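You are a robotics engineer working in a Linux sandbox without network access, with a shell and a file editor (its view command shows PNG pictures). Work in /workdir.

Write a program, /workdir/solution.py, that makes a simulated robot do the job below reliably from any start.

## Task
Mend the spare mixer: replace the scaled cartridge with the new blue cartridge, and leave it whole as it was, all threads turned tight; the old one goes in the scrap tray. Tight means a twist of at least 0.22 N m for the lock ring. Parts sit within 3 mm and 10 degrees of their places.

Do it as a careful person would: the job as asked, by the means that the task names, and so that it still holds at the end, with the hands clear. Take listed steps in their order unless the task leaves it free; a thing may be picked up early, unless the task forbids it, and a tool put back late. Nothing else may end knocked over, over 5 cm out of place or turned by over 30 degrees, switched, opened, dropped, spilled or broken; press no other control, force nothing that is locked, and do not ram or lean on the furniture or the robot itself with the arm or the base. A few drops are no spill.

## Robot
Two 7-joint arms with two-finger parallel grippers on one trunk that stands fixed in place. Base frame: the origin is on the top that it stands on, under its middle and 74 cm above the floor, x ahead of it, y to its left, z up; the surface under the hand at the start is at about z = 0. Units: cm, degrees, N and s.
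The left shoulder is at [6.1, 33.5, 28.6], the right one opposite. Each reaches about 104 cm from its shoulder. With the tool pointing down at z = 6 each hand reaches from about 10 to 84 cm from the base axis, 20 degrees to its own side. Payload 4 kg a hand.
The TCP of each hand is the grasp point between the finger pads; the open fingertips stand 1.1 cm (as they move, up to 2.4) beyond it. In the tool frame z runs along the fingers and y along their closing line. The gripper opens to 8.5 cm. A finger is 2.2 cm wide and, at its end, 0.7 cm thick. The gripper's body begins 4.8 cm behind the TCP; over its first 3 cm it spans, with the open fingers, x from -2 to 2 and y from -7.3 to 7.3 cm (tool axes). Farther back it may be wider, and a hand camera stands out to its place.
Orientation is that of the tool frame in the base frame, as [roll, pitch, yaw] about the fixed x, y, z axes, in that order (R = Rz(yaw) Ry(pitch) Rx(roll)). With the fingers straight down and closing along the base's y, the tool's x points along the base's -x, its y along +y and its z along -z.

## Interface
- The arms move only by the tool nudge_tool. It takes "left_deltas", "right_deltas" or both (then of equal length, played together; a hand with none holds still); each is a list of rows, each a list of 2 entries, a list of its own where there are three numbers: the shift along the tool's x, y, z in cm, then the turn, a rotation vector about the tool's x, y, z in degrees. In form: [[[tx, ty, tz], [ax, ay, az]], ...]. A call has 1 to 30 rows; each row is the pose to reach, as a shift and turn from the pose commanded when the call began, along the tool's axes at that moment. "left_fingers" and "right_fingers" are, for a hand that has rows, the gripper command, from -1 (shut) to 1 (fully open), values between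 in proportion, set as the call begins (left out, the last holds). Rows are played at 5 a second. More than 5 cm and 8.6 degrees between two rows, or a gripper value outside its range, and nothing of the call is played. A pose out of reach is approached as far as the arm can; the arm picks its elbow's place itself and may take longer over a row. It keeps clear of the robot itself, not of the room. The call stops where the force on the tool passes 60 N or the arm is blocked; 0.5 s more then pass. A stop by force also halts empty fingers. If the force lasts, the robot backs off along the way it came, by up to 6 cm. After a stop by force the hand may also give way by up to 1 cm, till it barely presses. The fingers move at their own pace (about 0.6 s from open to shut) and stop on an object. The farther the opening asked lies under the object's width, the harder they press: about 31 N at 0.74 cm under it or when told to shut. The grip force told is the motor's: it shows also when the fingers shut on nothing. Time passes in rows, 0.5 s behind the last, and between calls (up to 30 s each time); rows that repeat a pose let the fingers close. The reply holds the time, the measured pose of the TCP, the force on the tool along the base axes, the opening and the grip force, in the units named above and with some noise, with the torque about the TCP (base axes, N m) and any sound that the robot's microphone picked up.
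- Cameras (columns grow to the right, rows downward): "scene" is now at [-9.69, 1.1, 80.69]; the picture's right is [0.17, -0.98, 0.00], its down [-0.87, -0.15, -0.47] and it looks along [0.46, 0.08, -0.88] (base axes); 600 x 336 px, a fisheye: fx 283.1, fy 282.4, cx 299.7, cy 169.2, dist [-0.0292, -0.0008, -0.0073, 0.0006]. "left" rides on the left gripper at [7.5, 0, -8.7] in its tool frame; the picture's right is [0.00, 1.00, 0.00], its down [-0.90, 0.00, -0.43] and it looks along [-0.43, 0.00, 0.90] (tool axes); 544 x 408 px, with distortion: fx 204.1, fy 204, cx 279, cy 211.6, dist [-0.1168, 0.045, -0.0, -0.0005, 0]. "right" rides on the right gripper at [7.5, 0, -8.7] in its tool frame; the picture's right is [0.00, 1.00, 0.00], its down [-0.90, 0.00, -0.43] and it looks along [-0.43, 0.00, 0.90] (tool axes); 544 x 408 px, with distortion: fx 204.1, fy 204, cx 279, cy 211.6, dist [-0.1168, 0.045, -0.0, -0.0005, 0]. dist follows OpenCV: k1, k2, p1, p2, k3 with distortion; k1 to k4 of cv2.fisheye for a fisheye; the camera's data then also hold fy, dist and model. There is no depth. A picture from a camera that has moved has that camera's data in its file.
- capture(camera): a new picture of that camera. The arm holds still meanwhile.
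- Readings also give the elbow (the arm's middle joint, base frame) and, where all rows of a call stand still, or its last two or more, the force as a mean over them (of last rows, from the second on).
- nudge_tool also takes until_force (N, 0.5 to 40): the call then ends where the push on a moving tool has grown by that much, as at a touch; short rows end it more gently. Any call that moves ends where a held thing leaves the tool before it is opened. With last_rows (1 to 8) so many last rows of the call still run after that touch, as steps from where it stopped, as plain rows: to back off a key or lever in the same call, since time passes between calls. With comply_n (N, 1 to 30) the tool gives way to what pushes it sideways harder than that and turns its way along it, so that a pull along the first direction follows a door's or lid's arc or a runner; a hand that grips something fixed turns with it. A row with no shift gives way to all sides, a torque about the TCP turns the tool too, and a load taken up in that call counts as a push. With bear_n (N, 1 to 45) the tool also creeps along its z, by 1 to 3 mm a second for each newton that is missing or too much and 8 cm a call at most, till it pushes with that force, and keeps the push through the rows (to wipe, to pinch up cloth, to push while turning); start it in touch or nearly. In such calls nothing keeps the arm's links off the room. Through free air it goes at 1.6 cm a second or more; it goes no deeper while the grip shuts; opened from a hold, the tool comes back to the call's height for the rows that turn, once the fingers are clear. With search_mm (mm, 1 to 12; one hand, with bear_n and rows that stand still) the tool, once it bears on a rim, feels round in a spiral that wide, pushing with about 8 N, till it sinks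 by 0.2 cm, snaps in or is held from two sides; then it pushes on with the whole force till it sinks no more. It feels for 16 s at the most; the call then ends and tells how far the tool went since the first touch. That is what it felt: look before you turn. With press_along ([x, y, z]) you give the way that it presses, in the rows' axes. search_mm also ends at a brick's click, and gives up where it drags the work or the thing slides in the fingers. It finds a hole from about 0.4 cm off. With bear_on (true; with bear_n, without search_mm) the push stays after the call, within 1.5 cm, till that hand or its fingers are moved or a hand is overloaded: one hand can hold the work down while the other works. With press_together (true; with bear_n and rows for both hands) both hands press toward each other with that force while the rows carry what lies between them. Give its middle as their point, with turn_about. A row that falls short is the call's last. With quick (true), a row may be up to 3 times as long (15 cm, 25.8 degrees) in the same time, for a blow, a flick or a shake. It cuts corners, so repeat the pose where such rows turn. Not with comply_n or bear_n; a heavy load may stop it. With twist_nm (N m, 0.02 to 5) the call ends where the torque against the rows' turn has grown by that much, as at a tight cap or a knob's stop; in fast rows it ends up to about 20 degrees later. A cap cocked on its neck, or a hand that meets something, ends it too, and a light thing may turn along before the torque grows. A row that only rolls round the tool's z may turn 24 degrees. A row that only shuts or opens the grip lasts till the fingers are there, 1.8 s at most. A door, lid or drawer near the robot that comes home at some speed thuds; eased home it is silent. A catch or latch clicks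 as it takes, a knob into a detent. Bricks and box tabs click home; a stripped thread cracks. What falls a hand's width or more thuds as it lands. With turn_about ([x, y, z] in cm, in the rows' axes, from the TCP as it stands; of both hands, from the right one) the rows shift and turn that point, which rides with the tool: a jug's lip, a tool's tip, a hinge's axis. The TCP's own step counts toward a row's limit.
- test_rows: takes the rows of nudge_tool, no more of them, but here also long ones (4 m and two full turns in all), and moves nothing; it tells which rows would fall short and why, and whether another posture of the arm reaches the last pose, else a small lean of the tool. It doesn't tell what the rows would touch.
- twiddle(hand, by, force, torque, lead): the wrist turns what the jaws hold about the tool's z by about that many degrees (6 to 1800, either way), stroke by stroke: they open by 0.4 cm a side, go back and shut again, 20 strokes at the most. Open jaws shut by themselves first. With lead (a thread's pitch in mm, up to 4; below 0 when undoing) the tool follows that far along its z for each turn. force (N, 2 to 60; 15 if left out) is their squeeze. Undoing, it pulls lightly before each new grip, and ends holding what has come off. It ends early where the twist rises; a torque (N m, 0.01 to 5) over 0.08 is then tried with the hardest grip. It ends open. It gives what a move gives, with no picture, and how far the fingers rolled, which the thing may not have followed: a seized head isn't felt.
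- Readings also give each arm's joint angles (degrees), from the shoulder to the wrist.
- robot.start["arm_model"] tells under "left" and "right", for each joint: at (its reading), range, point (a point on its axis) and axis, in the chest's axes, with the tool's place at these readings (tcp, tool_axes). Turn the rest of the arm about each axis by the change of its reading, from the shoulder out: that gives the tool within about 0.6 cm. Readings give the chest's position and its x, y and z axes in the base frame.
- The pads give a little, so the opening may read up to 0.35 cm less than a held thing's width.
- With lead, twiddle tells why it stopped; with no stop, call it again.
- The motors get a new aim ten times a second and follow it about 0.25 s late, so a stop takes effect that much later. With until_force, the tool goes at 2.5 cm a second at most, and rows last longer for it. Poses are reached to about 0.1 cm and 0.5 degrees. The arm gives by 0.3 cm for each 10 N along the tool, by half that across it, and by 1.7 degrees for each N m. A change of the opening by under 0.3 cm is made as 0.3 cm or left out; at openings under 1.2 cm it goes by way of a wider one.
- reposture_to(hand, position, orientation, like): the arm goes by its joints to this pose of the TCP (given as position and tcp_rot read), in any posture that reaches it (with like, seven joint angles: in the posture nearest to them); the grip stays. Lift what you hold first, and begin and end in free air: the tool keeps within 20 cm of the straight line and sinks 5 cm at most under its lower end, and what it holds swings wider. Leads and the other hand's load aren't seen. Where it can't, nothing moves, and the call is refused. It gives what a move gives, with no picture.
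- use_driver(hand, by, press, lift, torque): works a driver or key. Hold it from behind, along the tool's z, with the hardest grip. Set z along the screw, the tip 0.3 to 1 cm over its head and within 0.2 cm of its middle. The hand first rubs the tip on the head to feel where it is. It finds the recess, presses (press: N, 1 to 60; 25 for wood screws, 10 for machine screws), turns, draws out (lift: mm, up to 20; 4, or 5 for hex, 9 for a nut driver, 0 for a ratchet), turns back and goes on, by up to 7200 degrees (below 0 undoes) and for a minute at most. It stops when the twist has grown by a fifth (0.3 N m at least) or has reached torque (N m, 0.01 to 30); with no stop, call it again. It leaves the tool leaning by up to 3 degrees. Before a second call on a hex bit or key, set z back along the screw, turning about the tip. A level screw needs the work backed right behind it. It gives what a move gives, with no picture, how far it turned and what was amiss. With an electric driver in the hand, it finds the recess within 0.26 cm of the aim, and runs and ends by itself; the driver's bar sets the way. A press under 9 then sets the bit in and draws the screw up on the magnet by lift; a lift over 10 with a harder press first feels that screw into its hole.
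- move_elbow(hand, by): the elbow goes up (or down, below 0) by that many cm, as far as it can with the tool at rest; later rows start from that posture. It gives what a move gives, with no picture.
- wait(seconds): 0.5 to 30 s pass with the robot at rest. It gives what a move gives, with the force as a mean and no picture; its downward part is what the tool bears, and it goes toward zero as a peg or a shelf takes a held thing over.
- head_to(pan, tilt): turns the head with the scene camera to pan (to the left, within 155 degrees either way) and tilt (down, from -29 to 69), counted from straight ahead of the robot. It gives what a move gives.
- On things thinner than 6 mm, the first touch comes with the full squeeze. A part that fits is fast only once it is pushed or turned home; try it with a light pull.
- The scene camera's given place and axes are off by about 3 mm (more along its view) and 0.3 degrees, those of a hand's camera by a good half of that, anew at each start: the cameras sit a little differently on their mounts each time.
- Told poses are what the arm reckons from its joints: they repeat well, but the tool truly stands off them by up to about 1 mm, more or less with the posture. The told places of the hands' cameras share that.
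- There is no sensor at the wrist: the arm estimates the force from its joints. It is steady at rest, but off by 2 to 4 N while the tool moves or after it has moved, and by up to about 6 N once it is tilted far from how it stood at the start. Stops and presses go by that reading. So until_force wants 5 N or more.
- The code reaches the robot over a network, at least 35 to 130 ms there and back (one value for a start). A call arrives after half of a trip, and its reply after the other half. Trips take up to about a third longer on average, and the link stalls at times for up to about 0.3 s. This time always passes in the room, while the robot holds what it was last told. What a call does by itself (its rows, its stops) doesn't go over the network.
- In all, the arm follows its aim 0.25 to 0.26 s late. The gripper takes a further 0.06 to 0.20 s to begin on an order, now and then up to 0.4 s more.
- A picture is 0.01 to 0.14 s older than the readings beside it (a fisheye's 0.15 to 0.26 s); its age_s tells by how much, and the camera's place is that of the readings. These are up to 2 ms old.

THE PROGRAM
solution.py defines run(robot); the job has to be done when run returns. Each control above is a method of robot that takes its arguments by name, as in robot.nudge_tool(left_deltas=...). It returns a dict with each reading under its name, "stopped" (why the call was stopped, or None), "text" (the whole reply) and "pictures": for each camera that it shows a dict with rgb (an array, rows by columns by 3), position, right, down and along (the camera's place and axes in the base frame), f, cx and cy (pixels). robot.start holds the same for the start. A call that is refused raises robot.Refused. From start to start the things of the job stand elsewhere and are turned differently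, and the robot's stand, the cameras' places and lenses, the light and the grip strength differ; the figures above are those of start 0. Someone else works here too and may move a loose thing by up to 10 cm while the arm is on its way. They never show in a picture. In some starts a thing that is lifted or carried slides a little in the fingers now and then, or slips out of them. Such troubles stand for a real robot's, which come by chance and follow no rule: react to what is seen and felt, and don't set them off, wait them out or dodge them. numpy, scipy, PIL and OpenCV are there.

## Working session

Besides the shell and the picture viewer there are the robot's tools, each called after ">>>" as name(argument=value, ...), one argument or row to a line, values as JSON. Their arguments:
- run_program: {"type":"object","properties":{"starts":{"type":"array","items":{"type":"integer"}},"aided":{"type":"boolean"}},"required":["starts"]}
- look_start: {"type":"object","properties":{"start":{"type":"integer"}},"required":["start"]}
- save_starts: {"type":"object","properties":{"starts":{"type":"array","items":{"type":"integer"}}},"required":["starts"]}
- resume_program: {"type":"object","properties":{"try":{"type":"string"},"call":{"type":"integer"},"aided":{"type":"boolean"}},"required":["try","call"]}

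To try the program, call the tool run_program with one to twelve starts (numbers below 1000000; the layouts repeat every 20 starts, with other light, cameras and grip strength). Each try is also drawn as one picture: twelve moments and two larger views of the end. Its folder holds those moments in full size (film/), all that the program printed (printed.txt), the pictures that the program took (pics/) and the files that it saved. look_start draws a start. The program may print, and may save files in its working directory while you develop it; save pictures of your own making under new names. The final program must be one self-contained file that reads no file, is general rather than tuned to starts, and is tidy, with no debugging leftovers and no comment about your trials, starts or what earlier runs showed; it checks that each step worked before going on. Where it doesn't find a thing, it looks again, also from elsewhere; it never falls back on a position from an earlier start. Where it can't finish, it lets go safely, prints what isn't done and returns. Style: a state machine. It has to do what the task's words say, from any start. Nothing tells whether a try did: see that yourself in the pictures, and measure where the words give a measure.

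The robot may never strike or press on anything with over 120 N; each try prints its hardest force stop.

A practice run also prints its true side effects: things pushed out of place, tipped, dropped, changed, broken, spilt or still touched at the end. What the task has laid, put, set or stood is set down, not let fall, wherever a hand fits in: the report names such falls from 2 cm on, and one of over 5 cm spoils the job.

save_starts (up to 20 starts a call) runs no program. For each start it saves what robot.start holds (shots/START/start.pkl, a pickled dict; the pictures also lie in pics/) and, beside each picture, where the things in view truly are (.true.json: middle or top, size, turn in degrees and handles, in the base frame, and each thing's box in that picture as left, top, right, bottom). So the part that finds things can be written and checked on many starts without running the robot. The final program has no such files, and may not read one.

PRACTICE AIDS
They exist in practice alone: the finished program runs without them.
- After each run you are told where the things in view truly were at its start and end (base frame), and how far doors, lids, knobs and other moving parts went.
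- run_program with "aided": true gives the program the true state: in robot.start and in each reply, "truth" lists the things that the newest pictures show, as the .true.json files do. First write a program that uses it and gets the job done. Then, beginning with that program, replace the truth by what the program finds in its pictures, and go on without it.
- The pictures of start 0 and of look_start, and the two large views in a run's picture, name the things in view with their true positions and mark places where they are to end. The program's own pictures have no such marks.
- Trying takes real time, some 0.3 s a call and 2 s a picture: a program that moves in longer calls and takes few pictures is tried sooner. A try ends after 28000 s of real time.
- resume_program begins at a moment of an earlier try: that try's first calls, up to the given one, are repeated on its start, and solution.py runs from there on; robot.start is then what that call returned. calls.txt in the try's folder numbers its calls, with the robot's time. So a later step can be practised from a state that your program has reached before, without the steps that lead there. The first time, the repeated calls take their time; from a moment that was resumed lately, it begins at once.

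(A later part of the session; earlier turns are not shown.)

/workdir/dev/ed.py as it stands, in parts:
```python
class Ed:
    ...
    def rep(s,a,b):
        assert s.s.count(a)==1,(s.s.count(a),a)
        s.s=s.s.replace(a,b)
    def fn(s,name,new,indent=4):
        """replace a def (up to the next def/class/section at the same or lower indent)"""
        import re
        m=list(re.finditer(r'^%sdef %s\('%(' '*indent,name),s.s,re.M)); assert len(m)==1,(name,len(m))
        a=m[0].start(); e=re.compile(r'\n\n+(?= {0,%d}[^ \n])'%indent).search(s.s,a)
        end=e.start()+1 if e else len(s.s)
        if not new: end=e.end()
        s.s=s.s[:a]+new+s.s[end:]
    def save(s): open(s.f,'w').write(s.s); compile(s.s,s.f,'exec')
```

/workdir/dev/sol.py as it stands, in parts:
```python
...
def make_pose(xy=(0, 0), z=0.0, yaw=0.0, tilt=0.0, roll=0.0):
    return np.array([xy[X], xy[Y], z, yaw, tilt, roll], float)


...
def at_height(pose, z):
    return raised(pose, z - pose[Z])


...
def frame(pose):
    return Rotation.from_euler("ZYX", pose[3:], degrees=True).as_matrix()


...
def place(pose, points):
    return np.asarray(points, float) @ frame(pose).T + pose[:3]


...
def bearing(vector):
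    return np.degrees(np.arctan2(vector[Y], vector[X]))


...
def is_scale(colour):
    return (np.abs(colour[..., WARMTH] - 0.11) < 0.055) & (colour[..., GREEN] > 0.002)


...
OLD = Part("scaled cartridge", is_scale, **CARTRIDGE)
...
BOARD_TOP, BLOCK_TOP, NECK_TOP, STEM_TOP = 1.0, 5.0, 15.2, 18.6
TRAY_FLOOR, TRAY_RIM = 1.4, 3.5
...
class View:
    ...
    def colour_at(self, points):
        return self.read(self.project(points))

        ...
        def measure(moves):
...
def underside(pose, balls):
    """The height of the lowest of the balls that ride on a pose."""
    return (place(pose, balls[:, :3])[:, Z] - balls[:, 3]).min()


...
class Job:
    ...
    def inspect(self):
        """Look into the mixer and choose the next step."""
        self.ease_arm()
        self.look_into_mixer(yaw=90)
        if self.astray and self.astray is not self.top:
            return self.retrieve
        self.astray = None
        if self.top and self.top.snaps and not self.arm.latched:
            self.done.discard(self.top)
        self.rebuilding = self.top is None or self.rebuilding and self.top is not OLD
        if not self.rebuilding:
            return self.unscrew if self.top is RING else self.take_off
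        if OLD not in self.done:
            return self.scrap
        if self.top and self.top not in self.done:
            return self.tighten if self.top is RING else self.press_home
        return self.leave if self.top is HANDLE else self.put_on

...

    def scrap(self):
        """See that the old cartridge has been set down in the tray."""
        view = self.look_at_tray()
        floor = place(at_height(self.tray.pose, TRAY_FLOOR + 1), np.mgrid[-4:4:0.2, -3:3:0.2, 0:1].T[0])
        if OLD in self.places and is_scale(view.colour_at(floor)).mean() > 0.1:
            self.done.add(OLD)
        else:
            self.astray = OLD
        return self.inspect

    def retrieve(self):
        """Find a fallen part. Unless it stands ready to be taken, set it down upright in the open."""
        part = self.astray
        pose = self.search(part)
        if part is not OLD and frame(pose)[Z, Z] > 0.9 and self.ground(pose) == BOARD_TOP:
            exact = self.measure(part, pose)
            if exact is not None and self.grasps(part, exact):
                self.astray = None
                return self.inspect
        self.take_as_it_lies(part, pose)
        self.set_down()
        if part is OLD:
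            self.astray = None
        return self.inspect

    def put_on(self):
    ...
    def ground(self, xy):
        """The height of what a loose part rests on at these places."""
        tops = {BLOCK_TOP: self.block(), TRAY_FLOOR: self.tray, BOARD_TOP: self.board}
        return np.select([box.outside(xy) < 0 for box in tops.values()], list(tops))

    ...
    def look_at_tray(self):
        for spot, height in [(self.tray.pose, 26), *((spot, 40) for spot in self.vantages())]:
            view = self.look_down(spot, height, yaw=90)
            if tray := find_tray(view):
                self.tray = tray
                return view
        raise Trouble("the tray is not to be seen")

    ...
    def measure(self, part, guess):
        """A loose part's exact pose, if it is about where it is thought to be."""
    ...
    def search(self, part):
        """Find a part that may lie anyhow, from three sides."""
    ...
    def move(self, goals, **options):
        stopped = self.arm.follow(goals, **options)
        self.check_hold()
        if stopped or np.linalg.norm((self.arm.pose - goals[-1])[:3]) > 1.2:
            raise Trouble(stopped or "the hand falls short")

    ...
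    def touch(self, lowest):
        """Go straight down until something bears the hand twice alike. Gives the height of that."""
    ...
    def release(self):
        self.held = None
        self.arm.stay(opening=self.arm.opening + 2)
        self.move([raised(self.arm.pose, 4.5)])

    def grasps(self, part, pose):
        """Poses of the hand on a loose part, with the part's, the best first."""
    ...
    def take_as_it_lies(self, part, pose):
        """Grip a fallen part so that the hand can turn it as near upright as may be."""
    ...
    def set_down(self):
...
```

```bash
cd /workdir/dev && sed -n 860,1270p sol.py; cat wrap.py; cat prep_truth.py; cat sm.py; cat ed.py; cat ds.py
```

```text
        self.pinch(RING.width)
        self.touch(hand[Z] - 1.0)
        to_go, stops = THREAD_TURN, 0
        while stops < (3 if to_go < 100 else 6):
            if to_go < -THREAD_TURN:
                raise Trouble("the ring does not get tight")
            hand[Z] = RING.seat + RING.grip + PITCH * max(to_go, 0) / 360
            gone, stopped = self.turn_ring(hand, STROKE[0], rate=10)
            to_go -= gone
            stops = (stops if gone < 30 else 0) + stopped
        # The wrist springs back from a stop, so the last turn is an unguarded one forward.
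        self.arm.roll(-20, 5)
        self.release()
        if self.feel(RING) > 0.3:
            return self.unscrew
        self.done.add(RING)
        return self.inspect

    def press_home(self):
        """Press the uppermost part home, and feel and hear that it is."""
        for _ in range(3):
            self.proud = self.feel(self.top, press=27 if self.top.snaps else 12)
            if self.proud < 0.35 and (self.arm.latched or not self.top.snaps):
                self.proud = 0.0
                self.done.add(self.top)
                return self.inspect
        print(f"The {self.top.name} does not go home.")
        return self.take_off

    def recover(self):
        """Get the hand empty and clear after a step has failed."""
        self.arm.stay(5)
        if self.held and self.arm.opening > 0.4:
            self.held.width = self.arm.opening
            self.set_down()
        else:
            self.astray, self.held = self.held.part if self.held else self.astray, None
            self.arm.stay(opening=self.arm.opening + 1.5)
            self.move([at_height(self.arm.pose, SAFE_HEIGHT)])
        if self.board is None:
            return self.find_work
        return self.survey if self.mixer is None else self.inspect

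    def leave(self):
        """Let go of what is held and take the hand clear of the work."""
        if self.held and self.arm.opening > 0.4:
            self.held.width = self.arm.opening
            self.set_down()
        self.held = None
        self.arm.stay(opening=self.arm.opening + 1.5)
        self.move([at_height(self.arm.pose, CEILING)])
        return None

    # ------------------------------------------------------------ what stands where

    def home(self, part):
        return at_height(self.mixer, part.seat)

    def block(self):
        middle = place(self.mixer, (3.3, 0, 0))
        return Box(make_pose(middle, BLOCK_TOP, self.mixer[YAW]), (9.3, 5.5), depth=BLOCK_TOP - BOARD_TOP)

    def ground(self, xy):
        """The height of what a loose part rests on at these places."""
        tops = {BLOCK_TOP: self.block(), TRAY_FLOOR: self.tray, BOARD_TOP: self.board}
        return np.select([box.outside(xy) < 0 for box in tops.values()], list(tops))

    def standing(self, but=None):
        """Boxes round the mixer's metal and the loose parts."""
        top = STEM_TOP if self.top else NECK_TOP
        spout = make_pose(place(self.mixer, (8, 0, 0)), 14.3, self.mixer[YAW])
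        boxes = [Box(at_height(self.mixer, top), rounding=2.9, depth=top - BLOCK_TOP),
                 Box(spout, (7, 0), 1.2, depth=5.0)]
        if self.top is HANDLE:
            boxes += boxes_of(HANDLE, self.home(HANDLE))
        for part, pose in self.places.items():
            boxes += boxes_of(part, pose) if part is not but else []
        return boxes

    def obstacles(self, but=None):
        """All that the hand keeps clear of, with the leaflet and what stands beyond the board."""
        if self.mixer is None:
            return [Box(at_height(self.board.pose, SAFE_HEIGHT - 6), self.board.half)]
        boxes = [self.block(), *self.standing(but)]
        length, width = self.tray.half
        for x, y in ((length, 0), (-length, 0), (0, width), (0, -width)):
            middle = make_pose(place(self.tray.pose, (0.96 * x, 0.96 * y, 0)), TRAY_RIM, self.tray.pose[YAW])
            boxes.append(Box(middle, (length - abs(x), width - abs(y)), 0.25))
        for step in range(5):
            middle = place(self.board.pose, (0, -self.board.half[1] - 12 - 3 * step, 0))
            boxes.append(Box(make_pose(middle, 4.5 * (step + 1), self.board.pose[YAW]), (45, 10)))
        for end in (-1, 1):
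            middle = place(self.board.pose, (end * (self.board.half[0] + 30), 0, 0))
            boxes.append(Box(make_pose(middle, 14, self.board.pose[YAW]), (15, 45)))
        return boxes

    def balls(self, opening):
        return np.vstack([hand_balls(opening), self.held.balls]) if self.held else hand_balls(opening)

    # ------------------------------------------------------------ looking

    def look(self):
        picture = self.robot.capture(camera="left")["pictures"]["left"]
        if self.gain is None:
            self.gain = white_balance(picture["rgb"])
        return View(picture, self.gain, frame(self.arm.pose) @ self.camera_error)

    def look_down(self, xy, height, yaw):
        """Take a picture with the camera straight above a place, at about this height and yaw."""
        choices = [(rise, turn) for rise in (0, 3, 6, 10, 14) for turn in range(-150, 181, 30)
                   if height + rise - CAMERA[Z] <= CEILING]
        for rise, turn in sorted(choices, key=lambda choice: 25 * choice[0] + abs(choice[1])):
            hand = make_pose(xy, height + rise, wrap(yaw + turn, YAW_LOW))
            hand[:3] = place(hand, -CAMERA)
            if clearance([hand], hand_balls(8.5), self.obstacles()) > 1.2 and self.can_reach(hand):
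                self.travel(hand, opening=8.5)
                return self.look()
        raise Trouble("no place to look from is in reach")

    def vantages(self):
        spots = [(0, 2), (0, 8), (-14, 2), (14, 2), (0, -6), (-14, -5), (14, -5)]
        return [place(self.board.pose, (*spot, 0)) for spot in spots]

    def look_into_mixer(self, yaw):
        for _ in range(4):
            view = self.look_down(self.mixer, 32.5, yaw)
            seen = read_mixer(view, self.mixer)
            if seen:
                self.mixer, self.top = seen
                if apart(self.mixer, view.position) < 0.5:
                    return self.mixer
            elif (rough := find_mixer(view, self.board)) is not None:
                self.mixer = rough
            else:
                break
        self.mixer = None
        raise Trouble("the mixer is not where it was")

    def look_at_tray(self):
        for spot, height in [(self.tray.pose, 26), *((spot, 40) for spot in self.vantages())]:
            view = self.look_down(spot, height, yaw=90)
            if tray := find_tray(view):
                self.tray = tray
                return view
        raise Trouble("the tray is not to be seen")

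    def sightings(self, view, part):
        """Rough poses of the patches in a picture that could be this part, the likeliest first."""
        mask = part.colour(view.smooth) & ~view.covered(self.standing(but=part), 0.3)
        mask &= view.covered([self.board], 8.0 if part is BLUE else 0.0)
        blobs = [blob for blob in view.blobs(mask, BOARD_TOP + 2) if 0.4 < blob.area / part.area < 3]
        blobs.sort(key=lambda blob: abs(np.log(blob.area / part.area)))
        return [make_pose(blob.core, self.ground(blob.core), bearing(blob.middle - blob.core))
                for blob in blobs]

    def measure(self, part, guess):
        """A loose part's exact pose, if it is about where it is thought to be."""
        for _ in range(4):
            self.places[part] = guess
            height = max(guess[Z] + part.shape[-1][2] + 14.5, 19.7)
            view = self.look_down(guess, height, guess[YAW] if part is HANDLE else 90)
            pose, quality = read_part(view, part, at_height(guess, self.ground(guess)))
            if quality > 0.55 and apart(pose, view.position) < 0.5:
                self.places[part] = pose
                return pose
            guesses = [pose] if quality > 0.55 else self.sightings(view, part)
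            if not guesses:
                break
            guess = min(guesses, key=lambda other: apart(other, guess))
        del self.places[part]
        return None

    def locate(self, part):
        """Find a loose part: first where it was, then all over the board."""
        if part in self.places and (pose := self.measure(part, self.places[part])) is not None:
            return pose
        for spot in self.vantages():
            for guess in self.sightings(self.look_down(spot, 40, yaw=0), part)[:2]:
                if (pose := self.measure(part, guess)) is not None:
                    return pose
        raise Trouble(f"the {part.name} is not to be seen")

    def search(self, part):
        """Find a part that may lie anyhow, from three sides."""
        spots = [self.places.pop(part)] if part in self.places else []
        for spot in spots + self.vantages():
            for guess in self.sightings(self.look_down(spot, 40, yaw=0), part)[:3]:
                around = [shifted(make_pose(guess, yaw=yaw), -8, 0) for yaw in (0, 120, 240)]
                views = [self.look_down(spot, guess[Z] + 22, spot[YAW]) for spot in around]
                near = shifted(guess, 2.5 * (part is HANDLE), 0)
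                pose, stray = read_fallen(views, part, near, self.standing(), self.ground)
                if stray < 0.2:
                    return pose
        raise Trouble(f"the {part.name} is not to be seen")

    def still_there(self, part, pose):
        seen, quality = self.look().fit(part.edges[:2], pose)
        return quality > 0.25 and apart(seen, pose) < 0.6

    # ------------------------------------------------------------ going

    def route(self, goal, opening):
        """Up, over and down to a pose, no higher than is needed to pass what stands between."""
        start, balls, boxes = self.arm.pose, self.balls(opening), self.obstacles()
        for height in [*np.arange(max(start[Z], goal[Z]), CEILING), CEILING]:
            corners = [at_height(start, height), at_height(goal, height)]
            if clearance(np.linspace(*corners, 40), balls, boxes) > (2.2 if self.held else 1.0):
                break
        goals = corners + [goal]
        return [pose for pose, last in zip(goals, [start] + corners) if np.abs(pose - last).max() > 0.01]

    def ease_arm(self):
        if self.arm.is_cramped():
            over = make_pose(self.board.pose, SAFE_HEIGHT, self.arm.pose[YAW])
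            self.arm.follow(self.route(over, self.arm.opening) or [over])
            with suppress(self.robot.Refused):
                self.arm.straighten()

    def can_reach(self, goal):
        return self.arm.can_follow(self.route(goal, self.arm.opening) or [goal])

    def check_hold(self):
        if self.held and abs(self.arm.opening - self.held.width) > 0.45:
            raise Trouble(f"the {self.held.part.name} has slipped")

    def move(self, goals, **options):
        stopped = self.arm.follow(goals, **options)
        self.check_hold()
        if stopped or np.linalg.norm((self.arm.pose - goals[-1])[:3]) > 1.2:
            raise Trouble(stopped or "the hand falls short")

    def travel(self, goal, opening=None):
        if opening is not None and self.arm.pose[Z] < 11:
            self.move([at_height(self.arm.pose, 11)])
        goals = self.route(goal, max(opening or 0, self.arm.opening))
        self.move(goals or [goal], opening=opening)

    def settle(self, goal):
        for _ in range(3):
            if apart(self.arm.pose, goal) > 0.04 or abs(self.arm.pose[Z] - goal[Z]) > 0.1:
                self.move([goal])

    def touch(self, lowest):
        """Go straight down until something bears the hand twice alike. Gives the height of that."""
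        goal, last = at_height(self.arm.pose, lowest), np.inf
        for _ in range(4):
            stopped = self.arm.follow([goal], step=0.25, until_force=6)
            self.check_hold()
            height = self.arm.pose[Z]
            if last - height < 0.2:
                return last
            if not stopped:
                break
            last = height
        raise Trouble("nothing is felt under the hand")

    # ------------------------------------------------------------ handling

    def reach_round(self, hand, width):
        """Bring the open fingers down on both sides of a part on the mixer."""
        self.travel(raised(hand, 4.5), opening=width + 2)
        self.lower_to(hand)

    def lower_to(self, hand):
        for _ in range(2):
            self.arm.follow([hand], step=0.5, until_force=8)
            if self.arm.pose[Z] < hand[Z] + 0.25:
                return self.settle(hand)
        raise Trouble("something is under the fingers")

    def pinch(self, width, slack=0.35):
        self.arm.stay(opening=0)
        if abs(self.arm.opening - width) > slack:
            raise Trouble(f"the fingers hold {self.arm.opening:.1f} cm, not {width:.1f}")

    def grab(self, part, pose, hand, width, slack=0.35):
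        """Shut the fingers, which centre the part between them."""
        miss = frame(hand).T @ (self.arm.pose - hand)[:3] * [1, 0, 1]
        self.pinch(width, slack)
        self.held = Hold(part, pose, np.r_[place(hand, miss), hand[3:]], self.arm.opening)
        self.places.pop(part, None)

    def release(self):
        self.held = None
        self.arm.stay(opening=self.arm.opening + 2)
        self.move([raised(self.arm.pose, 4.5)])

    def grasps(self, part, pose):
        """Poses of the hand on a loose part, with the part's, the best first."""
        choices = []
        for turn in part.grip_turns or range(0, 360, 30):
            yaw = wrap(turn + (pose[YAW] if part.grip_turns else 90), YAW_LOW)
            own = pose if part.grip_turns else make_pose(pose, pose[Z], yaw)
            for lean in (0, 15, -15, 30, -30):
                tilt = pose[TILT] * np.cos(np.radians(turn)) + lean
                hand = hand_on(place(pose, (0, 0, part.grip - 1.4)), yaw, tilt, self.ground(pose))
                room = clearance([hand], hand_balls(part.width + 2), self.obstacles(but=part))
                if room > 0.1:
                    cost = abs(lean) + 0.03 * abs(yaw - MID_YAW) - 8 * min(room, 2)
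                    choices.append((cost, hand, own))
        return [choice[1:] for choice in sorted(choices, key=lambda choice: choice[0])]

    def pick_up(self, part):
        for _ in range(4):
            for hand, pose in self.grasps(part, self.locate(part)):
                if self.can_reach(hand):
                    break
            else:
                raise Trouble(f"the hand cannot get at the {part.name}")
            self.travel(raised(hand, 5), opening=part.width + 2)
            if self.still_there(part, pose):
                self.lower_to(hand)
                if self.still_there(part, pose):
                    return self.grab(part, pose, hand, part.width)
        raise Trouble(f"the {part.name} does not keep its place")

    def take_as_it_lies(self, part, pose):
        """Grip a fallen part so that the hand can turn it as near upright as may be."""
< truncated lines 319-323 >
...[Z]) < 0.25]
            for way, side, tilt in product(level, (-90, 90), range(-60, 61, 15)):
                hand = hand_on(place(pose, point), wrap(bearing(way) + side, YAW_LOW), tilt, ground)
                room = clearance([hand], balls, boxes)
                if room > 0 and underside(hand, balls) > ground - 0.01:
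                    cost = Hold(part, pose, hand, width).landings()[0][0] + 0.08 * abs(tilt)
                    choices.append((cost - 5 * min(room, 1.5) + 4 * np.hypot(*point[:2]), hand, width))
        for _, hand, width in sorted(choices, key=lambda choice: choice[0]):
            if self.can_reach(hand):
                self.travel(raised(hand, 5), opening=width + 2)
                self.lower_to(hand)
                return self.grab(part, pose, hand, width, slack=1.0)
        raise Trouble(f"the hand cannot get at the {part.name}")

    def free_spots(self, landing):
        """Poses of the hand that leave the held part in the open, or in the tray if it is scrap."""
        length, width = np.subtract(self.board.half, 4.0)
        spots = place(self.board.pose, np.mgrid[-length:length:1.5, -width:width:1.0, 0:1].reshape(3, -1).T)
        handy, spout = shifted(self.mixer, -2, 9), shifted(self.mixer, 20, 0)
        spots = sorted(spots[self.ground(spots) == BOARD_TOP],
                       key=lambda spot: apart(spot, handy) - 0.6 * apart(spot, spout))
        places = [([at_height(self.tray.pose, TRAY_FLOOR)[:3]], 0.2)] * (self.held.part is OLD) + [(spots, 1.5)]
        yaws = [wrap(self.mixer[YAW] + turn, YAW_LOW) for turn in range(0, 360, 30)]
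        yaws.sort(key=lambda yaw: 4 * abs(wrap(2 * (yaw - self.mixer[YAW]))) + abs(yaw - self.arm.pose[YAW]))
        balls, boxes = self.balls(self.held.width + 2), self.obstacles()
        for (spots, room), yaw in product(places, yaws):
            hand = landing + make_pose(yaw=yaw)
            hand[:2] -= place(hand, self.held.balls[:, :3]).mean(0)[:2]
            hands = (hand + make_pose(spot, spot[Z]) for spot in spots)
            yield from islice((hand for hand in hands
                               if self.board.outside(place(hand, self.held.balls[:, :3])).max() < -1.5
                               and clearance([hand], balls, boxes) > room), 0, 12, 6)

    def set_down(self):
        part = self.held.part
        for _, landing in self.held.landings()[:5]:
            for hand in self.free_spots(landing):
                if self.can_reach(hand):
                    self.travel(raised(hand, 2.5))
                    rests = underside(hand, self.held.balls) < self.ground(hand) + 0.5
                    self.touch(hand[Z] - 1.5) if rests else self.move([hand], step=0.5, until_force=8)
                    self.places[part] = make_pose(place(hand, self.held.offset), BOARD_TOP,
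                                                  bearing(frame(hand) @ self.held.axes[:, X]))
                    return self.release()
        raise Trouble(f"there is no room for the {part.name}")

    def turn_ring(self, hand, end, rate):
        """Roll the wrist toward the yaw `end`, with a new grip at the pose `hand` if it is there.

        Gives how far it went, and whether the ring's twist stopped it.
        """
        if abs(end - self.arm.pose[YAW]) < 20:
            self.arm.stay(opening=RING.width + 1.5)
            self.arm.roll(hand[YAW] - self.arm.pose[YAW], 22)
            self.settle(hand)
            self.pinch(RING.width)
        before = self.arm.pose[YAW]
        stopped = self.arm.roll(end - before, rate, PITCH, twist_nm=TIGHT)
        if stopped and "torque" not in stopped:
            raise Trouble(stopped)
        return abs(self.arm.pose[YAW] - before), bool(stopped)

    def pull_ring(self):
        """Whether a light pull lifts the gripped ring."""
        hand = self.arm.pose
        if self.arm.follow([raised(hand, 1.5)], step=0.25, until_force=6):
            self.arm.follow([hand], step=0.5)
        else:
            self.held = Hold(RING, raised(hand, -RING.grip), hand, RING.width)
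        return self.held is not None

    def feel(self, part, press=0):
        """Rest the fingertips on a part on the mixer. Gives how far it stands above its seat."""
        opening, height = part.probe
        hand = at_height(self.mixer, height)
        self.travel(raised(hand, 3.5), opening=opening)
        self.arm.stay(2)
        felt = self.touch(height - 0.8)
        if press and felt < height + 0.6:
            self.arm.stay(10, bear_n=press)
            felt = self.arm.pose[Z]
        above = raised(hand, 4)
        if self.arm.follow([above]):
            self.move([above])
        return felt - height


def run(robot):
    Job(robot).run()


# ======================= dev wrapper =======================
import pickle, sys, traceback, builtins, time as _time
_LOG = open('log.txt', 'w')
def log(*a):
    print(*a, file=_LOG); _LOG.flush()
_print = builtins.print
np.set_printoptions(precision=2, suppress=True, linewidth=200)
NAMES = ['blue cartridge', 'lock ring', 'dome cover', 'mixer handle', 'scaled cartridge', 'spare mixer', 'scrap tray']
def _axis(t):
    a = np.radians(t['yaw']); k = {'spare mixer': 4.87, 'mixer handle': 3.38, 'blue cartridge': -0.15, 'scaled cartridge': -0.15}.get(t['name'], 0)
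    return np.array(t['centre'][:2]) + k * np.array([np.cos(a), np.sin(a)])
class Proxy:
    def __init__(s, r):
        s.r = r; s.start = r.start; s.Refused = r.Refused; s.T = {}; s.data = []; s.falls = []; s.last = r.start; s.job = None; s.n = 0; s.rel = None; s.note(r.start)
    def note(s, rep):
        held = s.job.held.part.name.replace('handle', 'mixer handle') if s.job and s.job.held else None
        if not held: s.rel = None
        for t in rep.get('truth') or []:
            n = t['name']
            if n not in NAMES: continue
            o = s.T.get(n)
            if n == held:
                R = Rotation.from_euler('xyz', s.last['left_tcp_rot'], degrees=True).as_matrix()
                rel = R.T @ (np.array(t['centre']) - s.last['left_position'])
                if s.rel is None: s.rel = (rel, t['tilt'])
                elif np.linalg.norm(rel - s.rel[0]) > 0.25 or abs(t['tilt'] - s.rel[1]) > 2:
                    log('   !! INHAND', s.last['time'], n, rel - s.rel[0], 'tilt', t['tilt'], t['centre'], 'op', s.last['left_opening']); s.rel = (rel, t['tilt'])
            elif o and (np.linalg.norm(np.array(o['centre']) - t['centre']) > 0.25 or (n != 'lock ring' and abs(wrap(o['yaw'] - t['yaw'])) > 2)):
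                log('   !! MOVED', s.last['time'], n, o['centre'], o['yaw'], '->', t['centre'], t['yaw'], t['tilt'])
            s.T[n] = t
    def __getattr__(s, name):
        f = getattr(s.r, name)
        def g(**kw):
            s.n += 1
            if s.n > globals().get('LIMIT', 900): raise RuntimeError('call limit')
            rep = f(**kw)
            if 'left_position' in rep:
                s.last = rep
                if rep['stopped'] and 'as much as was asked' not in rep['stopped']: log('   !! STOP', s.n, rep['time'], rep['left_position'], rep['stopped'])
                if rep.get('heard'): log('   heard', rep['time'], rep['heard'])
            s.note(rep)
            if name == 'capture':
                s.data.append(dict(call=s.n, state=s.state, pic=rep['pictures'][kw['camera']], last={k: v for k, v in s.last.items() if k not in ('pictures', 'truth')}, known=dict(s.T), gain=s.job.gain, err=s.job.camera_error.copy()))
            if name == 'test_rows' and 'every row is in reach' not in rep: log('   unreachable', rep['text'][:150].replace('\n', ' | '))
            return rep
        return g
def _trace(cls, name, fmt=None, state=False):
    f = getattr(cls, name)
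    def g(self, *a, **k):
        if state: P.state = name; log(name.upper(), 'call', P.n, 't', P.last['time'], self.top.name if self.top else None)
        r = f(self, *a, **k)
        if fmt: log('  ', name, *fmt(self, a, r))
        return r
    g.__name__ = name; setattr(cls, name, g)
def _err(name, pose):
    t = P.T.get(name.replace('handle', 'mixer handle'))
    if t is None or pose is None: return ''
    return 'err', pose[:2] - (_foot(t['name'])[:2] if t['name'] in CEN else _axis(t)), round(wrap(pose[3] - t['yaw'] - 180), 1), 'tilt', t['tilt']
for _n in STATES if 'STATES' in globals() else 'find_work survey inspect take_off unscrew put_away scrap retrieve put_on tighten press_home recover leave'.split(): _trace(Job, _n, state=True)
_trace(Job, 'look_into_mixer', lambda s, a, r: (r, s.top and s.top.name, *_err('spare mixer', r)))
_trace(Job, 'measure', lambda s, a, r: (a[0].name, r, *_err(a[0].name, r)))
CEN = {'mixer handle': (3.39, 0, 1.45), 'blue cartridge': (-0.15, 0, 3.4), 'scaled cartridge': (-0.15, 0, 3.4), 'dome cover': (0, 0, 1.45), 'lock ring': (0, 0, 0.85)}
def _foot(n):
    t = P.T[n]; p = make_pose(t['centre'], t['centre'][2], t['yaw'] + 180, t['tilt']); p[:3] = place(p, -np.array(CEN[n])); return p
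def _hold(s):
    if not s.held or not P.T: return ()
    n = s.held.part.name.replace('handle', 'mixer handle')
    if n not in P.T: return ()
    f = _foot(n); h = s.arm.pose; e = (f - np.r_[place(h, s.held.offset), angles_of(frame(h) @ s.held.axes)])[:5]; e[3] = wrap(e[3])
    return 'true-believed', e, 'off axis', f[:2] - _axis(P.T['spare mixer']) if apart(f, s.mixer) < 2 else ''
_trace(Job, 'touch', lambda s, a, r: (r, 'lowest', round(a[0], 2), *_hold(s)))
_trace(Job, 'feel', lambda s, a, r: (a[0].name, round(r, 2)))
_trace(Job, 'grab', lambda s, a, r: (a[0].name, s.arm.pose, s.held.offset, s.arm.opening))
_trace(Job, 'search', lambda s, a, r: (a[0].name, r, 'TRUE', [P.T.get(a[0].name.replace('handle', 'mixer handle'), {}).get(k) for k in ('centre', 'yaw', 'tilt')]))
_trace(Job, 'still_there', lambda s, a, r: (r,))
_st = Arm.straighten
def _s(s):
    j = s.reading('joint angles'); t = s.reply['time']
    try: _st(s)
    finally: log('   straighten', j, '->', s.reading('joint angles'), round(s.reply['time'] - t, 1), [l for l in s.reply['text'].split('\n') if not l.startswith(('left_', 'right_', 'chest', 'head', 'time'))])
Arm.straighten = _s
_trace(Job, 'release', lambda s, a, r: (s.arm.pose,))
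_trace(Arm, 'roll', lambda s, a, r: (round(a[0]), 'yaw', round(s.pose[3], 1), 'z', s.pose[2], 'T', s.reading('ft_torque')[2], 'F', s.reading('wrist_force'), bool(r), P.T.get('lock ring', {}).get('yaw')))
_fit = View.fit
def _f(self, edges, pose, **k):
    r = _fit(self, edges, pose, **k); _LOG.write(' q%.2f/%.2f' % (r[1], apart(r[0], pose))); return r
View.fit = _f
_rf = read_fallen
def read_fallen(views, part, near, hidden, ground):
    t = _time.process_time(); r = _rf(views, part, near, hidden, ground); log('   fallen', part.name, r[0], round(float(r[1]), 3), round(_time.process_time() - t, 1))
    j = P.job; P.falls.append(dict(idx=len(P.data) - len(views), n=len(views), part=part.name, near=near, hidden=[vars(b) for b in hidden], mixer=j.mixer.copy(), board=vars(j.board), tray=vars(j.tray), top=j.top and j.top.name, places={k.name: v for k, v in j.places.items()})); return r
def run(robot):
    global P
    P = Proxy(robot); P.state = ''
    def pr(*a, **k):
        if k.get('file') is None: log('  ##', *a)
        _print(*a, **k)
    builtins.print = pr
    P.job = Job(P)
    try:
        if 'prepare' in globals(): prepare(P.job)
        P.job.run()
    except Exception:
        log(traceback.format_exc()); _print(traceback.format_exc()[-600:])
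    finally:
        builtins.print = _print
        log('END', P.n, P.last['time'], [(n, t['centre'], t['yaw'], t['tilt']) for n, t in P.T.items()])
        pickle.dump(P.data, open('data.pkl', 'wb')); pickle.dump(P.falls, open('falls.pkl', 'wb'))

def prepare(job):
    for part in (HANDLE, DOME):
        n = part.name.replace('handle', 'mixer handle')
        if n in P.T: job.places[part] = _foot(n)
LIMIT = 130
import sys,glob,re
for d in sorted(glob.glob('/workdir/runs/%s_start*'%sys.argv[1]),key=lambda s:int(s.split('start')[-1])):
    L=open(d+'/log.txt').read().split('\n')
    print('==',d.split('/')[-1],[l for l in L if l.startswith('END')][0][:16])
    st=''
    for l in L:
        l=re.sub(r' q\d\.\d\d/\d+\.\d\d','',l).strip()
        if re.match(r'[A-Z_]+ call',l): st=l.split()[0]+'@'+l.split()[2]; continue
        show=False
        if l.startswith('##') and 'is mended' not in l: show=True
        if 'Traceback' in l or 'Error' in l: show=True
        if '!! STOP' in l and 'torque grew' not in l and not (st.startswith('PRESS') and 'left the tool' in l): show=True; l=l.replace('; the commanded pose is now the measured one','').replace('stopped in ','').replace('(left hand)','')
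        if '!! INHAND' in l: show=True
        if '!! MOVED' in l and not (st.startswith('UNSCREW') and 'lock ring' in l) and not (st.startswith('PUT_AWAY') and 'handle' in l and l.endswith('19')): show=True
        m=re.match(r'touch ([\d.]+) lowest ([\d.]+) true-bel',l)
        if m and st.startswith('PUT_ON') and float(m[1])-float(m[2])>(1.45 if 15<float(m[2])<16 else 1.15): show=True
        if l.startswith('feel') and float(l.split()[-1])>0.15: show=True
        if 'still_there False' in l: show=True
        if l.startswith('measure') and 'None' in l: show=True
        if show: print('  ',st,l[:150])
class Ed:
    def __init__(s,f): s.f=f; s.s=open(f).read()
    def rep(s,a,b):
        assert s.s.count(a)==1,(s.s.count(a),a)
        s.s=s.s.replace(a,b)
    def fn(s,name,new,indent=4):
        """replace a def (up to the next def/class/section at the same or lower indent)"""
        import re
        m=list(re.finditer(r'^%sdef %s\('%(' '*indent,name),s.s,re.M)); assert len(m)==1,(name,len(m))
        a=m[0].start(); e=re.compile(r'\n\n+(?= {0,%d}[^ \n])'%indent).search(s.s,a)
        end=e.start()+1 if e else len(s.s)
        if not new: end=e.end()
        s.s=s.s[:a]+new+s.s[end:]
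    def save(s): open(s.f,'w').write(s.s); compile(s.s,s.f,'exec')
import pickle, glob, numpy as np, cv2
def load(pat='runs/019_start*'):
    out=[]
    for d in sorted(glob.glob('/workdir/'+pat)):
        try: D=pickle.load(open(d+'/data.pkl','rb'))
        except Exception as e: continue
        for i,x in enumerate(D): x['run']=d.split('/')[-1]; x['i']=i; out.append(x)
    return out
def sheet(ims,cols,out='/workdir/pics/m.png',scale=1.0,labels=None):
    ims=[cv2.resize(np.ascontiguousarray(i),None,fx=scale,fy=scale,interpolation=cv2.INTER_CUBIC if scale>=1 else cv2.INTER_AREA) for i in ims]
    ims=[np.dstack([i]*3) if i.ndim==2 else i for i in ims]
    h=max(i.shape[0] for i in ims);w=max(i.shape[1] for i in ims);rows=(len(ims)+cols-1)//cols
    S=np.zeros((h*rows,w*cols,3),np.uint8)
    for k,i in enumerate(ims):
        i=i.copy()
        if labels: cv2.putText(i,str(labels[k]),(2,12),0,0.42,(0,0,0),3); cv2.putText(i,str(labels[k]),(2,12),0,0.42,(255,255,255),1)
        S[k//cols*h:k//cols*h+i.shape[0],k%cols*w:k%cols*w+i.shape[1]]=i
    cv2.imwrite(out,S[...,::-1])
```

```bash
cd /workdir/dev && sed -n 1174,1190p sol.py; cat t13.py; ls /workdir/runs | tail -12; python sm.py 027 | head -120
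```

```text
        raise Trouble(f"the {part.name} does not keep its place")

    def take_as_it_lies(self, part, pose):
        """Grip a fallen part so that the hand can turn it as near upright as may be."""
        choices, boxes = [], self.obstacles(but=part)
        ground = place(pose, part.skin)[:, Z].min() + 0.15
        for point, lines, width in part.pinches:
            balls = hand_balls(min(width + 2, 8.5))
            level = [way for way in lines @ frame(pose).T if abs(way[Z]) < 0.25]
            for way, side, tilt in product(level, (-90, 90), range(-60, 61, 15)):
                hand = hand_on(place(pose, point), wrap(bearing(way) + side, YAW_LOW), tilt, ground)
                room = clearance([hand], balls, boxes)
                if room > 0 and underside(hand, balls) > ground - 0.01:
                    cost = Hold(part, pose, hand, width).landings()[0][0] + 0.08 * abs(tilt)
                    choices.append((cost - 5 * min(room, 1.5) + 4 * np.hypot(*point[:2]), hand, width))
        for _, hand, width in sorted(choices, key=lambda choice: choice[0]):
            if self.can_reach(hand):
import ds, numpy as np, cv2, sys
from sol import *
def view(x):
    a=Arm(type('R',(),{'start':x['last']}),'left'); return View(x['pic'],x['gain'],frame(a.pose)@x['err'])
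if __name__=='__main__':
  ims=[];labs=[]
  for r,n,c0,k in (('21','mixer handle',275,4),('26','lock ring',92,4),('38','mixer handle',22,4)):
    cnt=0;seen=[]
    for x in ds.load('runs/027_start'+r):
        t=x['known'].get(n)
        if x['call']<c0 or not t or x['pic']['model'].startswith('fish'): continue
        v=view(x); c=np.rint(v.project(np.array(t['centre']))).astype(int)
        if not(40<c[0]<500 and 30<c[1]<225) or any(np.linalg.norm(v.position-s)<3 for s in seen): continue
        seen.append(v.position)
        im=cv2.copyMakeBorder(x['pic']['rgb'],80,80,80,80,0)[c[1]:c[1]+160,c[0]:c[0]+160]
        ims.append(im); labs.append('%s %s'%(r,np.rint(v.position-t['centre']).astype(int))); cnt+=1
        if cnt==k: break
    while cnt<k: ims.append(np.zeros((160,160,3),np.uint8)); labs.append(''); cnt+=1
  ds.sheet(ims,4,labels=labs,scale=2)
026_start35
026_start36
027_start20
027_start21
027_start23
027_start24
027_start26
027_start28
027_start35
027_start37
027_start38
027_start39
== 027_start20 END 279 480.1 [(
== 027_start21 END 901 1199.9 [
   PUT_ON@148 !! STOP 160 245.4 [25.37, -23.2, 15.27] row 4 : the held thing left the tool
   PUT_ON@148 ## put_on: the lock ring has slipped
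   PUT_ON@263 !! STOP 273 432.1 [25.73, -9.78, 23.66] row 8 : the held thing left the tool
   PUT_ON@263 ## put_on: the handle has slipped
   PUT_ON@285 touch 21.2 lowest 18.88 true-believed [  0.12   6.78   2.82  -0.8  176.2 ] off axis
   PUT_ON@285 touch 21.16 lowest 18.88 true-believed [  0.01   6.8    2.76  -0.8  176.1 ] off axis
   PUT_ON@285 touch 21.19 lowest 18.88 true-believed [  0.11   6.76   2.82  -0.8  175.9 ] off axis
   PUT_ON@285 touch 21.17 lowest 18.88 true-believed [  0.13   6.83   2.84  -0.6  176.1 ] off axis
   PUT_ON@285 touch 21.18 lowest 18.88 true-believed [  0.06   6.79   2.73  -0.7  176.  ] off axis
   PUT_ON@285 touch 21.16 lowest 18.88 true-believed [  0.09   6.79   2.76  -0.7  175.9 ] off axis
   PUT_ON@285 touch 21.18 lowest 18.88 true-believed [  0.03   6.8    2.69  -1.1  176.9 ] off axis
   PUT_ON@285 ## put_on: the handle does not go on
   PUT_ON@343 still_there False
   PUT_ON@343 touch 21.16 lowest 18.87 true-believed [  0.11   6.79   2.74  -0.9  176.  ] off axis
   PUT_ON@343 touch 21.14 lowest 18.87 true-believed [  0.03   6.85   2.76  -0.9  176.  ] off axis
   PUT_ON@343 touch 21.19 lowest 18.87 true-believed [  0.08   6.85   2.71  -0.9  176.  ] off axis
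   PUT_ON@343 touch 21.17 lowest 18.87 true-believed [ -0.04   6.81   2.73  -0.4  175.9 ] off axis
   PUT_ON@343 touch 21.15 lowest 18.87 true-believed [  0.1    6.83   2.75  -0.9  175.9 ] off axis
   PUT_ON@343 touch 21.12 lowest 18.87 true-believed [  0.07   6.8    2.78  -0.9  175.9 ] off axis
   PUT_ON@343 touch 21.17 lowest 18.87 true-believed [ -0.05   6.9    2.53  -0.4  177.8 ] off axis
   PUT_ON@343 ## put_on: the handle does not go on
   RECOVER@399 !! INHAND 596.3 mixer handle [-0.02 -0.11  0.27] tilt 180 [25.2, -6.6, 4.4] op 3.4
   RECOVER@399 !! INHAND 600.4 mixer handle [-0.02  0.09 -0.17] tilt 176 [25.1, -6.6, 2.1] op 3.4
   PUT_ON@411 touch 21.12 lowest 18.85 true-believed [ -0.03   6.85   2.38  -0.6  178.8 ] off axis
   PUT_ON@411 touch 21.13 lowest 18.85 true-believed [  0.06   6.86   2.38  -1.4  178.9 ] off axis
   PUT_ON@411 touch 21.14 lowest 18.85 true-believed [  0.07   6.85   2.37  -1.4  179.1 ] off axis
   PUT_ON@411 touch 21.14 lowest 18.85 true-believed [  0.04   6.9    2.38  -1.4  179.1 ] off axis
   PUT_ON@411 touch 21.13 lowest 18.85 true-believed [  0.04   6.84   2.38  -1.3  178.9 ] off axis
   PUT_ON@411 touch 21.14 lowest 18.85 true-believed [  0.01   6.82   2.43  -1.3  178.3 ] off axis
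   PUT_ON@411 touch 21.12 lowest 18.85 true-believed [  0.12   6.84   2.39  -1.3  178.8 ] off axis
   PUT_ON@411 ## put_on: the handle does not go on
   PUT_ON@469 still_there False
   PUT_ON@469 touch 21.16 lowest 18.91 true-believed [ -0.16   6.83   2.78   0.4  176.  ] off axis
   PUT_ON@469 touch 21.16 lowest 18.91 true-believed [ -0.04   6.79   2.94  -0.2  175.4 ] off axis
   PUT_ON@469 touch 21.19 lowest 18.91 true-believed [ -0.05   6.83   2.85  -0.2  176.3 ] off axis
   PUT_ON@469 touch 21.16 lowest 18.91 true-believed [ -0.13   6.81   2.88  -0.2  176.1 ] off axis
   PUT_ON@469 touch 21.2 lowest 18.91 true-believed [ -0.09   6.75   2.74  -0.2  176.  ] off axis
   PUT_ON@469 touch 21.14 lowest 18.91 true-believed [ -0.11   6.79   2.8    0.5  176.  ] off axis
   PUT_ON@469 touch 21.2 lowest 18.91 true-believed [ -0.14   6.81   2.84   0.5  175.9 ] off axis
   PUT_ON@469 ## put_on: the handle does not go on
   PUT_ON@542 touch 21.17 lowest 18.88 true-believed [ -0.     6.76   2.73   0.1  176.  ] off axis
   PUT_ON@542 touch 21.17 lowest 18.88 true-believed [ -0.02   6.77   2.74   0.1  175.9 ] off axis
   PUT_ON@542 touch 21.22 lowest 18.88 true-believed [ -0.04   6.74   2.8    0.1  176.3 ] off axis
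   PUT_ON@542 touch 21.2 lowest 18.88 true-believed [ -0.02   6.76   2.71   0.1  175.8 ] off axis
   PUT_ON@542 touch 21.19 lowest 18.88 true-believed [  0.09   6.76   2.73  -0.4  176.2 ] off axis
   PUT_ON@542 touch 21.17 lowest 18.88 true-believed [ -0.     6.77   2.74   0.1  176.1 ] off axis
   PUT_ON@542 touch 21.22 lowest 18.88 true-believed [ -0.     6.74   2.79   0.1  176.  ] off axis
   PUT_ON@542 ## put_on: the handle does not go on
   PUT_ON@595 !! STOP 610 857.0 [25.4, -9.87, 16.75] row 4 : the held thing left the tool
   PUT_ON@595 ## put_on: the handle has slipped
   PUT_ON@625 still_there False
   PUT_ON@625 touch 21.91 lowest 18.82 true-believed [  0.02   6.22   4.27  -1.   158.8 ] off axis
   PUT_ON@625 touch 21.79 lowest 18.82 true-believed [ -0.09   6.2    4.25  -0.5  158.9 ] off axis
   PUT_ON@625 touch 21.93 lowest 18.82 true-believed [ -0.05   6.2    4.21  -0.4  159.  ] off axis
   PUT_ON@625 touch 21.88 lowest 18.82 true-believed [  0.09   6.17   4.28  -0.9  159.4 ] off axis
   PUT_ON@625 touch 21.88 lowest 18.82 true-believed [  0.01   6.19   4.31  -0.9  159.3 ] off axis
   PUT_ON@625 touch 21.71 lowest 18.82 true-believed [ -0.07   6.22   4.19  -0.5  158.9 ] off axis
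   PUT_ON@625 touch 21.91 lowest 18.82 true-believed [  0.02   6.18   4.24  -0.9  159.  ] off axis
   PUT_ON@625 ## put_on: the handle does not go on
   RECOVER@692 !! MOVED 958.7 mixer handle [25.3, -6.7, 3.4] -90.0 -> [25.3, -6.4, 2.1] -90.0 176
   PUT_ON@703 touch 21.89 lowest 18.82 true-believed [  0.1    6.13   4.26  -0.1  157.6 ] off axis
   PUT_ON@703 touch 21.88 lowest 18.82 true-believed [  0.11   6.18   4.33  -0.1  157.5 ] off axis
   PUT_ON@703 touch 21.96 lowest 18.82 true-believed [  0.05   6.14   4.33   0.   157.7 ] off axis
   PUT_ON@703 touch 21.91 lowest 18.82 true-believed [  0.09   6.14   4.38  -0.5  157.8 ] off axis
   PUT_ON@703 touch 21.94 lowest 18.82 true-believed [  0.1    6.13   4.35  -0.2  158.  ] off axis
   PUT_ON@703 touch 21.78 lowest 18.82 true-believed [  0.06   6.14   4.29  -0.2  158.  ] off axis
   PUT_ON@703 touch 21.96 lowest 18.82 true-believed [  0.07   6.22   4.32  -0.1  157.6 ] off axis
   PUT_ON@703 ## put_on: the handle does not go on
   RECOVER@750 !! MOVED 1027.9 mixer handle [25.1, -6.7, 3.5] -91.0 -> [25.1, -6.2, 2.1] -91.0 176
   PUT_ON@761 touch 21.92 lowest 18.8 true-believed [  0.07   6.3    4.14  -0.9  159.  ] off axis
   PUT_ON@761 touch 21.84 lowest 18.8 true-believed [  0.08   6.31   4.18  -0.9  158.9 ] off axis
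   PUT_ON@761 touch 21.95 lowest 18.8 true-believed [  0.07   6.31   4.17  -0.6  159.2 ] off axis
   PUT_ON@761 touch 21.92 lowest 18.8 true-believed [  0.12   6.26   4.22  -0.6  159.1 ] off axis
   PUT_ON@761 !! INHAND 1070.5 mixer handle [-0.05 -0.    0.17] tilt 160 [35.4, 2.1, 20.9] op 3.4
   PUT_ON@761 touch 21.88 lowest 18.8 true-believed [  0.04   6.41   3.95   0.1  160.5 ] off axis
   PUT_ON@761 touch 21.75 lowest 18.8 true-believed [ -0.02   6.4    3.99  -0.   160.5 ] off axis
   PUT_ON@761 touch 21.94 lowest 18.8 true-believed [  0.1    6.37   3.91  -0.5  160.9 ] off axis
   PUT_ON@761 ## put_on: the handle does not go on
   RECOVER@807 !! MOVED 1095.7 mixer handle [25.3, -6.5, 3.3] -90.0 -> [25.3, -6.2, 2.1] -91.0 176
   PUT_ON@818 touch 21.15 lowest 18.88 true-believed [ -0.06   6.72   2.76  -0.5  175.8 ] off axis
   PUT_ON@818 touch 21.14 lowest 18.88 true-believed [ -0.04   6.66   2.77  -0.4  175.6 ] off axis
   PUT_ON@818 touch 21.14 lowest 18.88 true-believed [  0.02   6.73   2.56  -0.9  178.1 ] off axis
   PUT_ON@818 touch 21.16 lowest 18.88 true-believed [ -0.02   6.78   2.6   -0.4  177.5 ] off axis
   PUT_ON@818 touch 21.14 lowest 18.88 true-believed [  0.01   6.75   2.56  -0.4  177.6 ] off axis
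   PUT_ON@818 touch 21.11 lowest 18.88 true-believed [ -0.05   6.73   2.59  -0.3  177.9 ] off axis
   PUT_ON@818 !! INHAND 1159.1 mixer handle [0.02 0.03 0.08] tilt 179 [35.2, 2.3, 19.5] op 3.4
   PUT_ON@818 touch 21.16 lowest 18.88 true-believed [ -0.02   6.8    2.5   -0.3  178.9 ] off axis
   PUT_ON@818 ## put_on: the handle does not go on
   RECOVER@866 !! INHAND 1168.2 mixer handle [ 0.03 -0.07 -0.09] tilt 176 [25.2, -6.9, 2.1] op 3.4
   PUT_ON@877 still_there False
   PUT_ON@877 Traceback (most recent call last):
   PUT_ON@877 if s.n > globals().get('LIMIT', 900): raise RuntimeError('call limit')
   PUT_ON@877 RuntimeError: call limit
== 027_start23 END 291 496.9 [(
== 027_start24 END 295 480.4 [(
   FIND_WORK@0 !! STOP 3 3.3 [36.72, 8.12, 32.57] row 7 (right hand): the arm was blocked
   FIND_WORK@0 ## find_work: the right hand is blocked
   FIND_WORK@6 !! STOP 9 9.4 [36.7, 8.13, 30.98] row 3 (right hand): the arm was blocked (upper arm on something outside)
   FIND_WORK@6 ## find_work: the right hand is blocked
   FIND_WORK@12 !! STOP 15 16.2 [36.71, 8.15, 30.97] row 3 (right hand): the arm was blocked (upper arm on something outside)
   FIND_WORK@12 ## find_work: the right hand is blocked
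   FIND_WORK@18 !! STOP 21 22.9 [36.71, 8.17, 30.95] row 6 (right hand): the arm was blocked
   FIND_WORK@18 ## find_work: the right hand is blocked
   FIND_WORK@24 !! STOP 27 29.7 [36.7, 8.17, 30.97] row 3 (right hand): the arm was blocked (upper arm on something outside)
   FIND_WORK@24 ## find_work: the right hand is blocked
   PUT_ON@147 touch 19.79 lowest 18.34 true-believed [ 0.03 -0.07 -0.6  -0.5   0.1 ] off axis [0.   0.02]
   PUT_ON@232 !! INHAND 416.8 dome cover [0.04 0.03 0.3 ] tilt 0 [30.1, -6.6, 15.4] op 5.4
   PRESS_HOME@284 !! MOVED 476.0 mixer handle [29.9, -3.2, 18.5] -87.0 -> [30.1, -3.2, 18.2] -91.0 4
== 027_start26 END 595 763.0 [(
   PUT_AWAY@88 !! STOP 91 156.7 [20.68, -16.04, 23.64] row 7 : the held thing left the tool
   PUT_AWAY@88 !! INHAND 156.7 lock ring [ 4.6   1.49 19.11] tilt 40 [23.2, -11.9, 3.2] op 0.0
   PUT_AWAY@88 ## put_away: the lock ring has slipped
   INSPECT@94 measure lock ring None
   INSPECT@94 measure lock ring None
   INSPECT@94 ## inspect: the lock ring is not to be seen
   PUT_ON@157 !! MOVED 263.4 blue cartridge [28.0, 23.5, 4.4] 165.0 -> [27.9, 23.5, 4.4] 168.0 0
   PRESS_HOME@180 feel blue cartridge 0.17
   PUT_ON@189 measure lock ring None
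```

```bash
cd /workdir/dev && grep -n "heard\|PRESS_HOME\|feel" ../runs/027_start24/log.txt | tail -12; sed -n 280,296p ../runs/027_start24/calls.txt | cut -c1-200
```

```text
39:   heard 85.4 pop
46:   feel lock ring 0.0
82:PRESS_HOME call 167 t 261.2 blue cartridge
84:   feel blue cartridge 0.05
115:   feel lock ring 0.0
129:PRESS_HOME call 253 t 422.8 dome cover
131:   heard 433.6 snap
132:   feel dome cover -0.02
144:PRESS_HOME call 284 t 464.3 handle
146:   heard 474.8 snap
147:   heard 476.0 pop
149:   feel handle -0.04
280 461.5 s nudge_tool
281 462.7 s nudge_tool
282 462.7 s test_rows
283 464.3 s nudge_tool
284 464.4 s capture
285 466.0 s nudge_tool
286 467.0 s nudge_tool
287 471.0 s nudge_tool
288 472.2 s nudge_tool
289 474.8 s nudge_tool
290 476.0 s nudge_tool
291 476.1 s test_rows
292 477.7 s nudge_tool
293 477.8 s capture
294 479.0 s nudge_tool
295 480.4 s nudge_tool
```

```bash
cd /workdir/dev && cat > e4.py <<'EOF'
from ed import Ed
e=Ed('sol.py')
e.rep('''        if self.top and self.top.snaps and not self.arm.latched:
            self.done.discard(self.top)
''','')
e.fn('scrap','''    def scrap(self):
        """See that the old cartridge is in the tray."""
        view = self.look_at_tray()
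        grid = np.mgrid[-4:4:0.2, -3:3:0.2, 0:1].T[0]
        floor = place(at_height(self.tray.pose, TRAY_FLOOR + 1), grid)
        if is_scale(view.colour_at(floor)).mean() > 0.1:
            self.done.add(OLD)
        else:
            self.astray = OLD
        return self.inspect
''')
e.fn('retrieve','''    def retrieve(self):
        """Find a fallen part. Unless it stands ready to be taken, set it down anew."""
        part = self.astray
        if part is OLD:
            self.astray = None
        pose = self.places[part] = self.search(part)
        if part is not OLD and frame(pose)[Z, Z] > 0.9:
            exact = self.measure(part, pose)
            if exact is not None and self.grasps(part, exact):
                self.astray = None
                return self.inspect
        self.take_as_it_lies(part, pose)
        self.set_down()
        return self.inspect
''')
e.rep('''                    rests = underside(hand, self.held.balls) < self.ground(hand) + 0.5
                    self.touch(hand[Z] - 1.5) if rests else self.move([hand], step=0.5, until_force=8)
                    self.places[part] = make_pose(place(hand, self.held.offset), BOARD_TOP,
                                                  bearing(frame(hand) @ self.held.axes[:, X]))
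                    return self.release()
''','''                    self.touch(hand[Z] - 2.0)
                    foot = place(hand, self.held.offset)
                    yaw = bearing(frame(hand) @ self.held.axes[:, X])
                    self.places[part] = make_pose(foot, self.ground(foot), yaw)
                    return self.release()
''')
e.save()
EOF
python e4.py && cat sol.py wrap.py > ../solution.py
```

```text
(no output)
```

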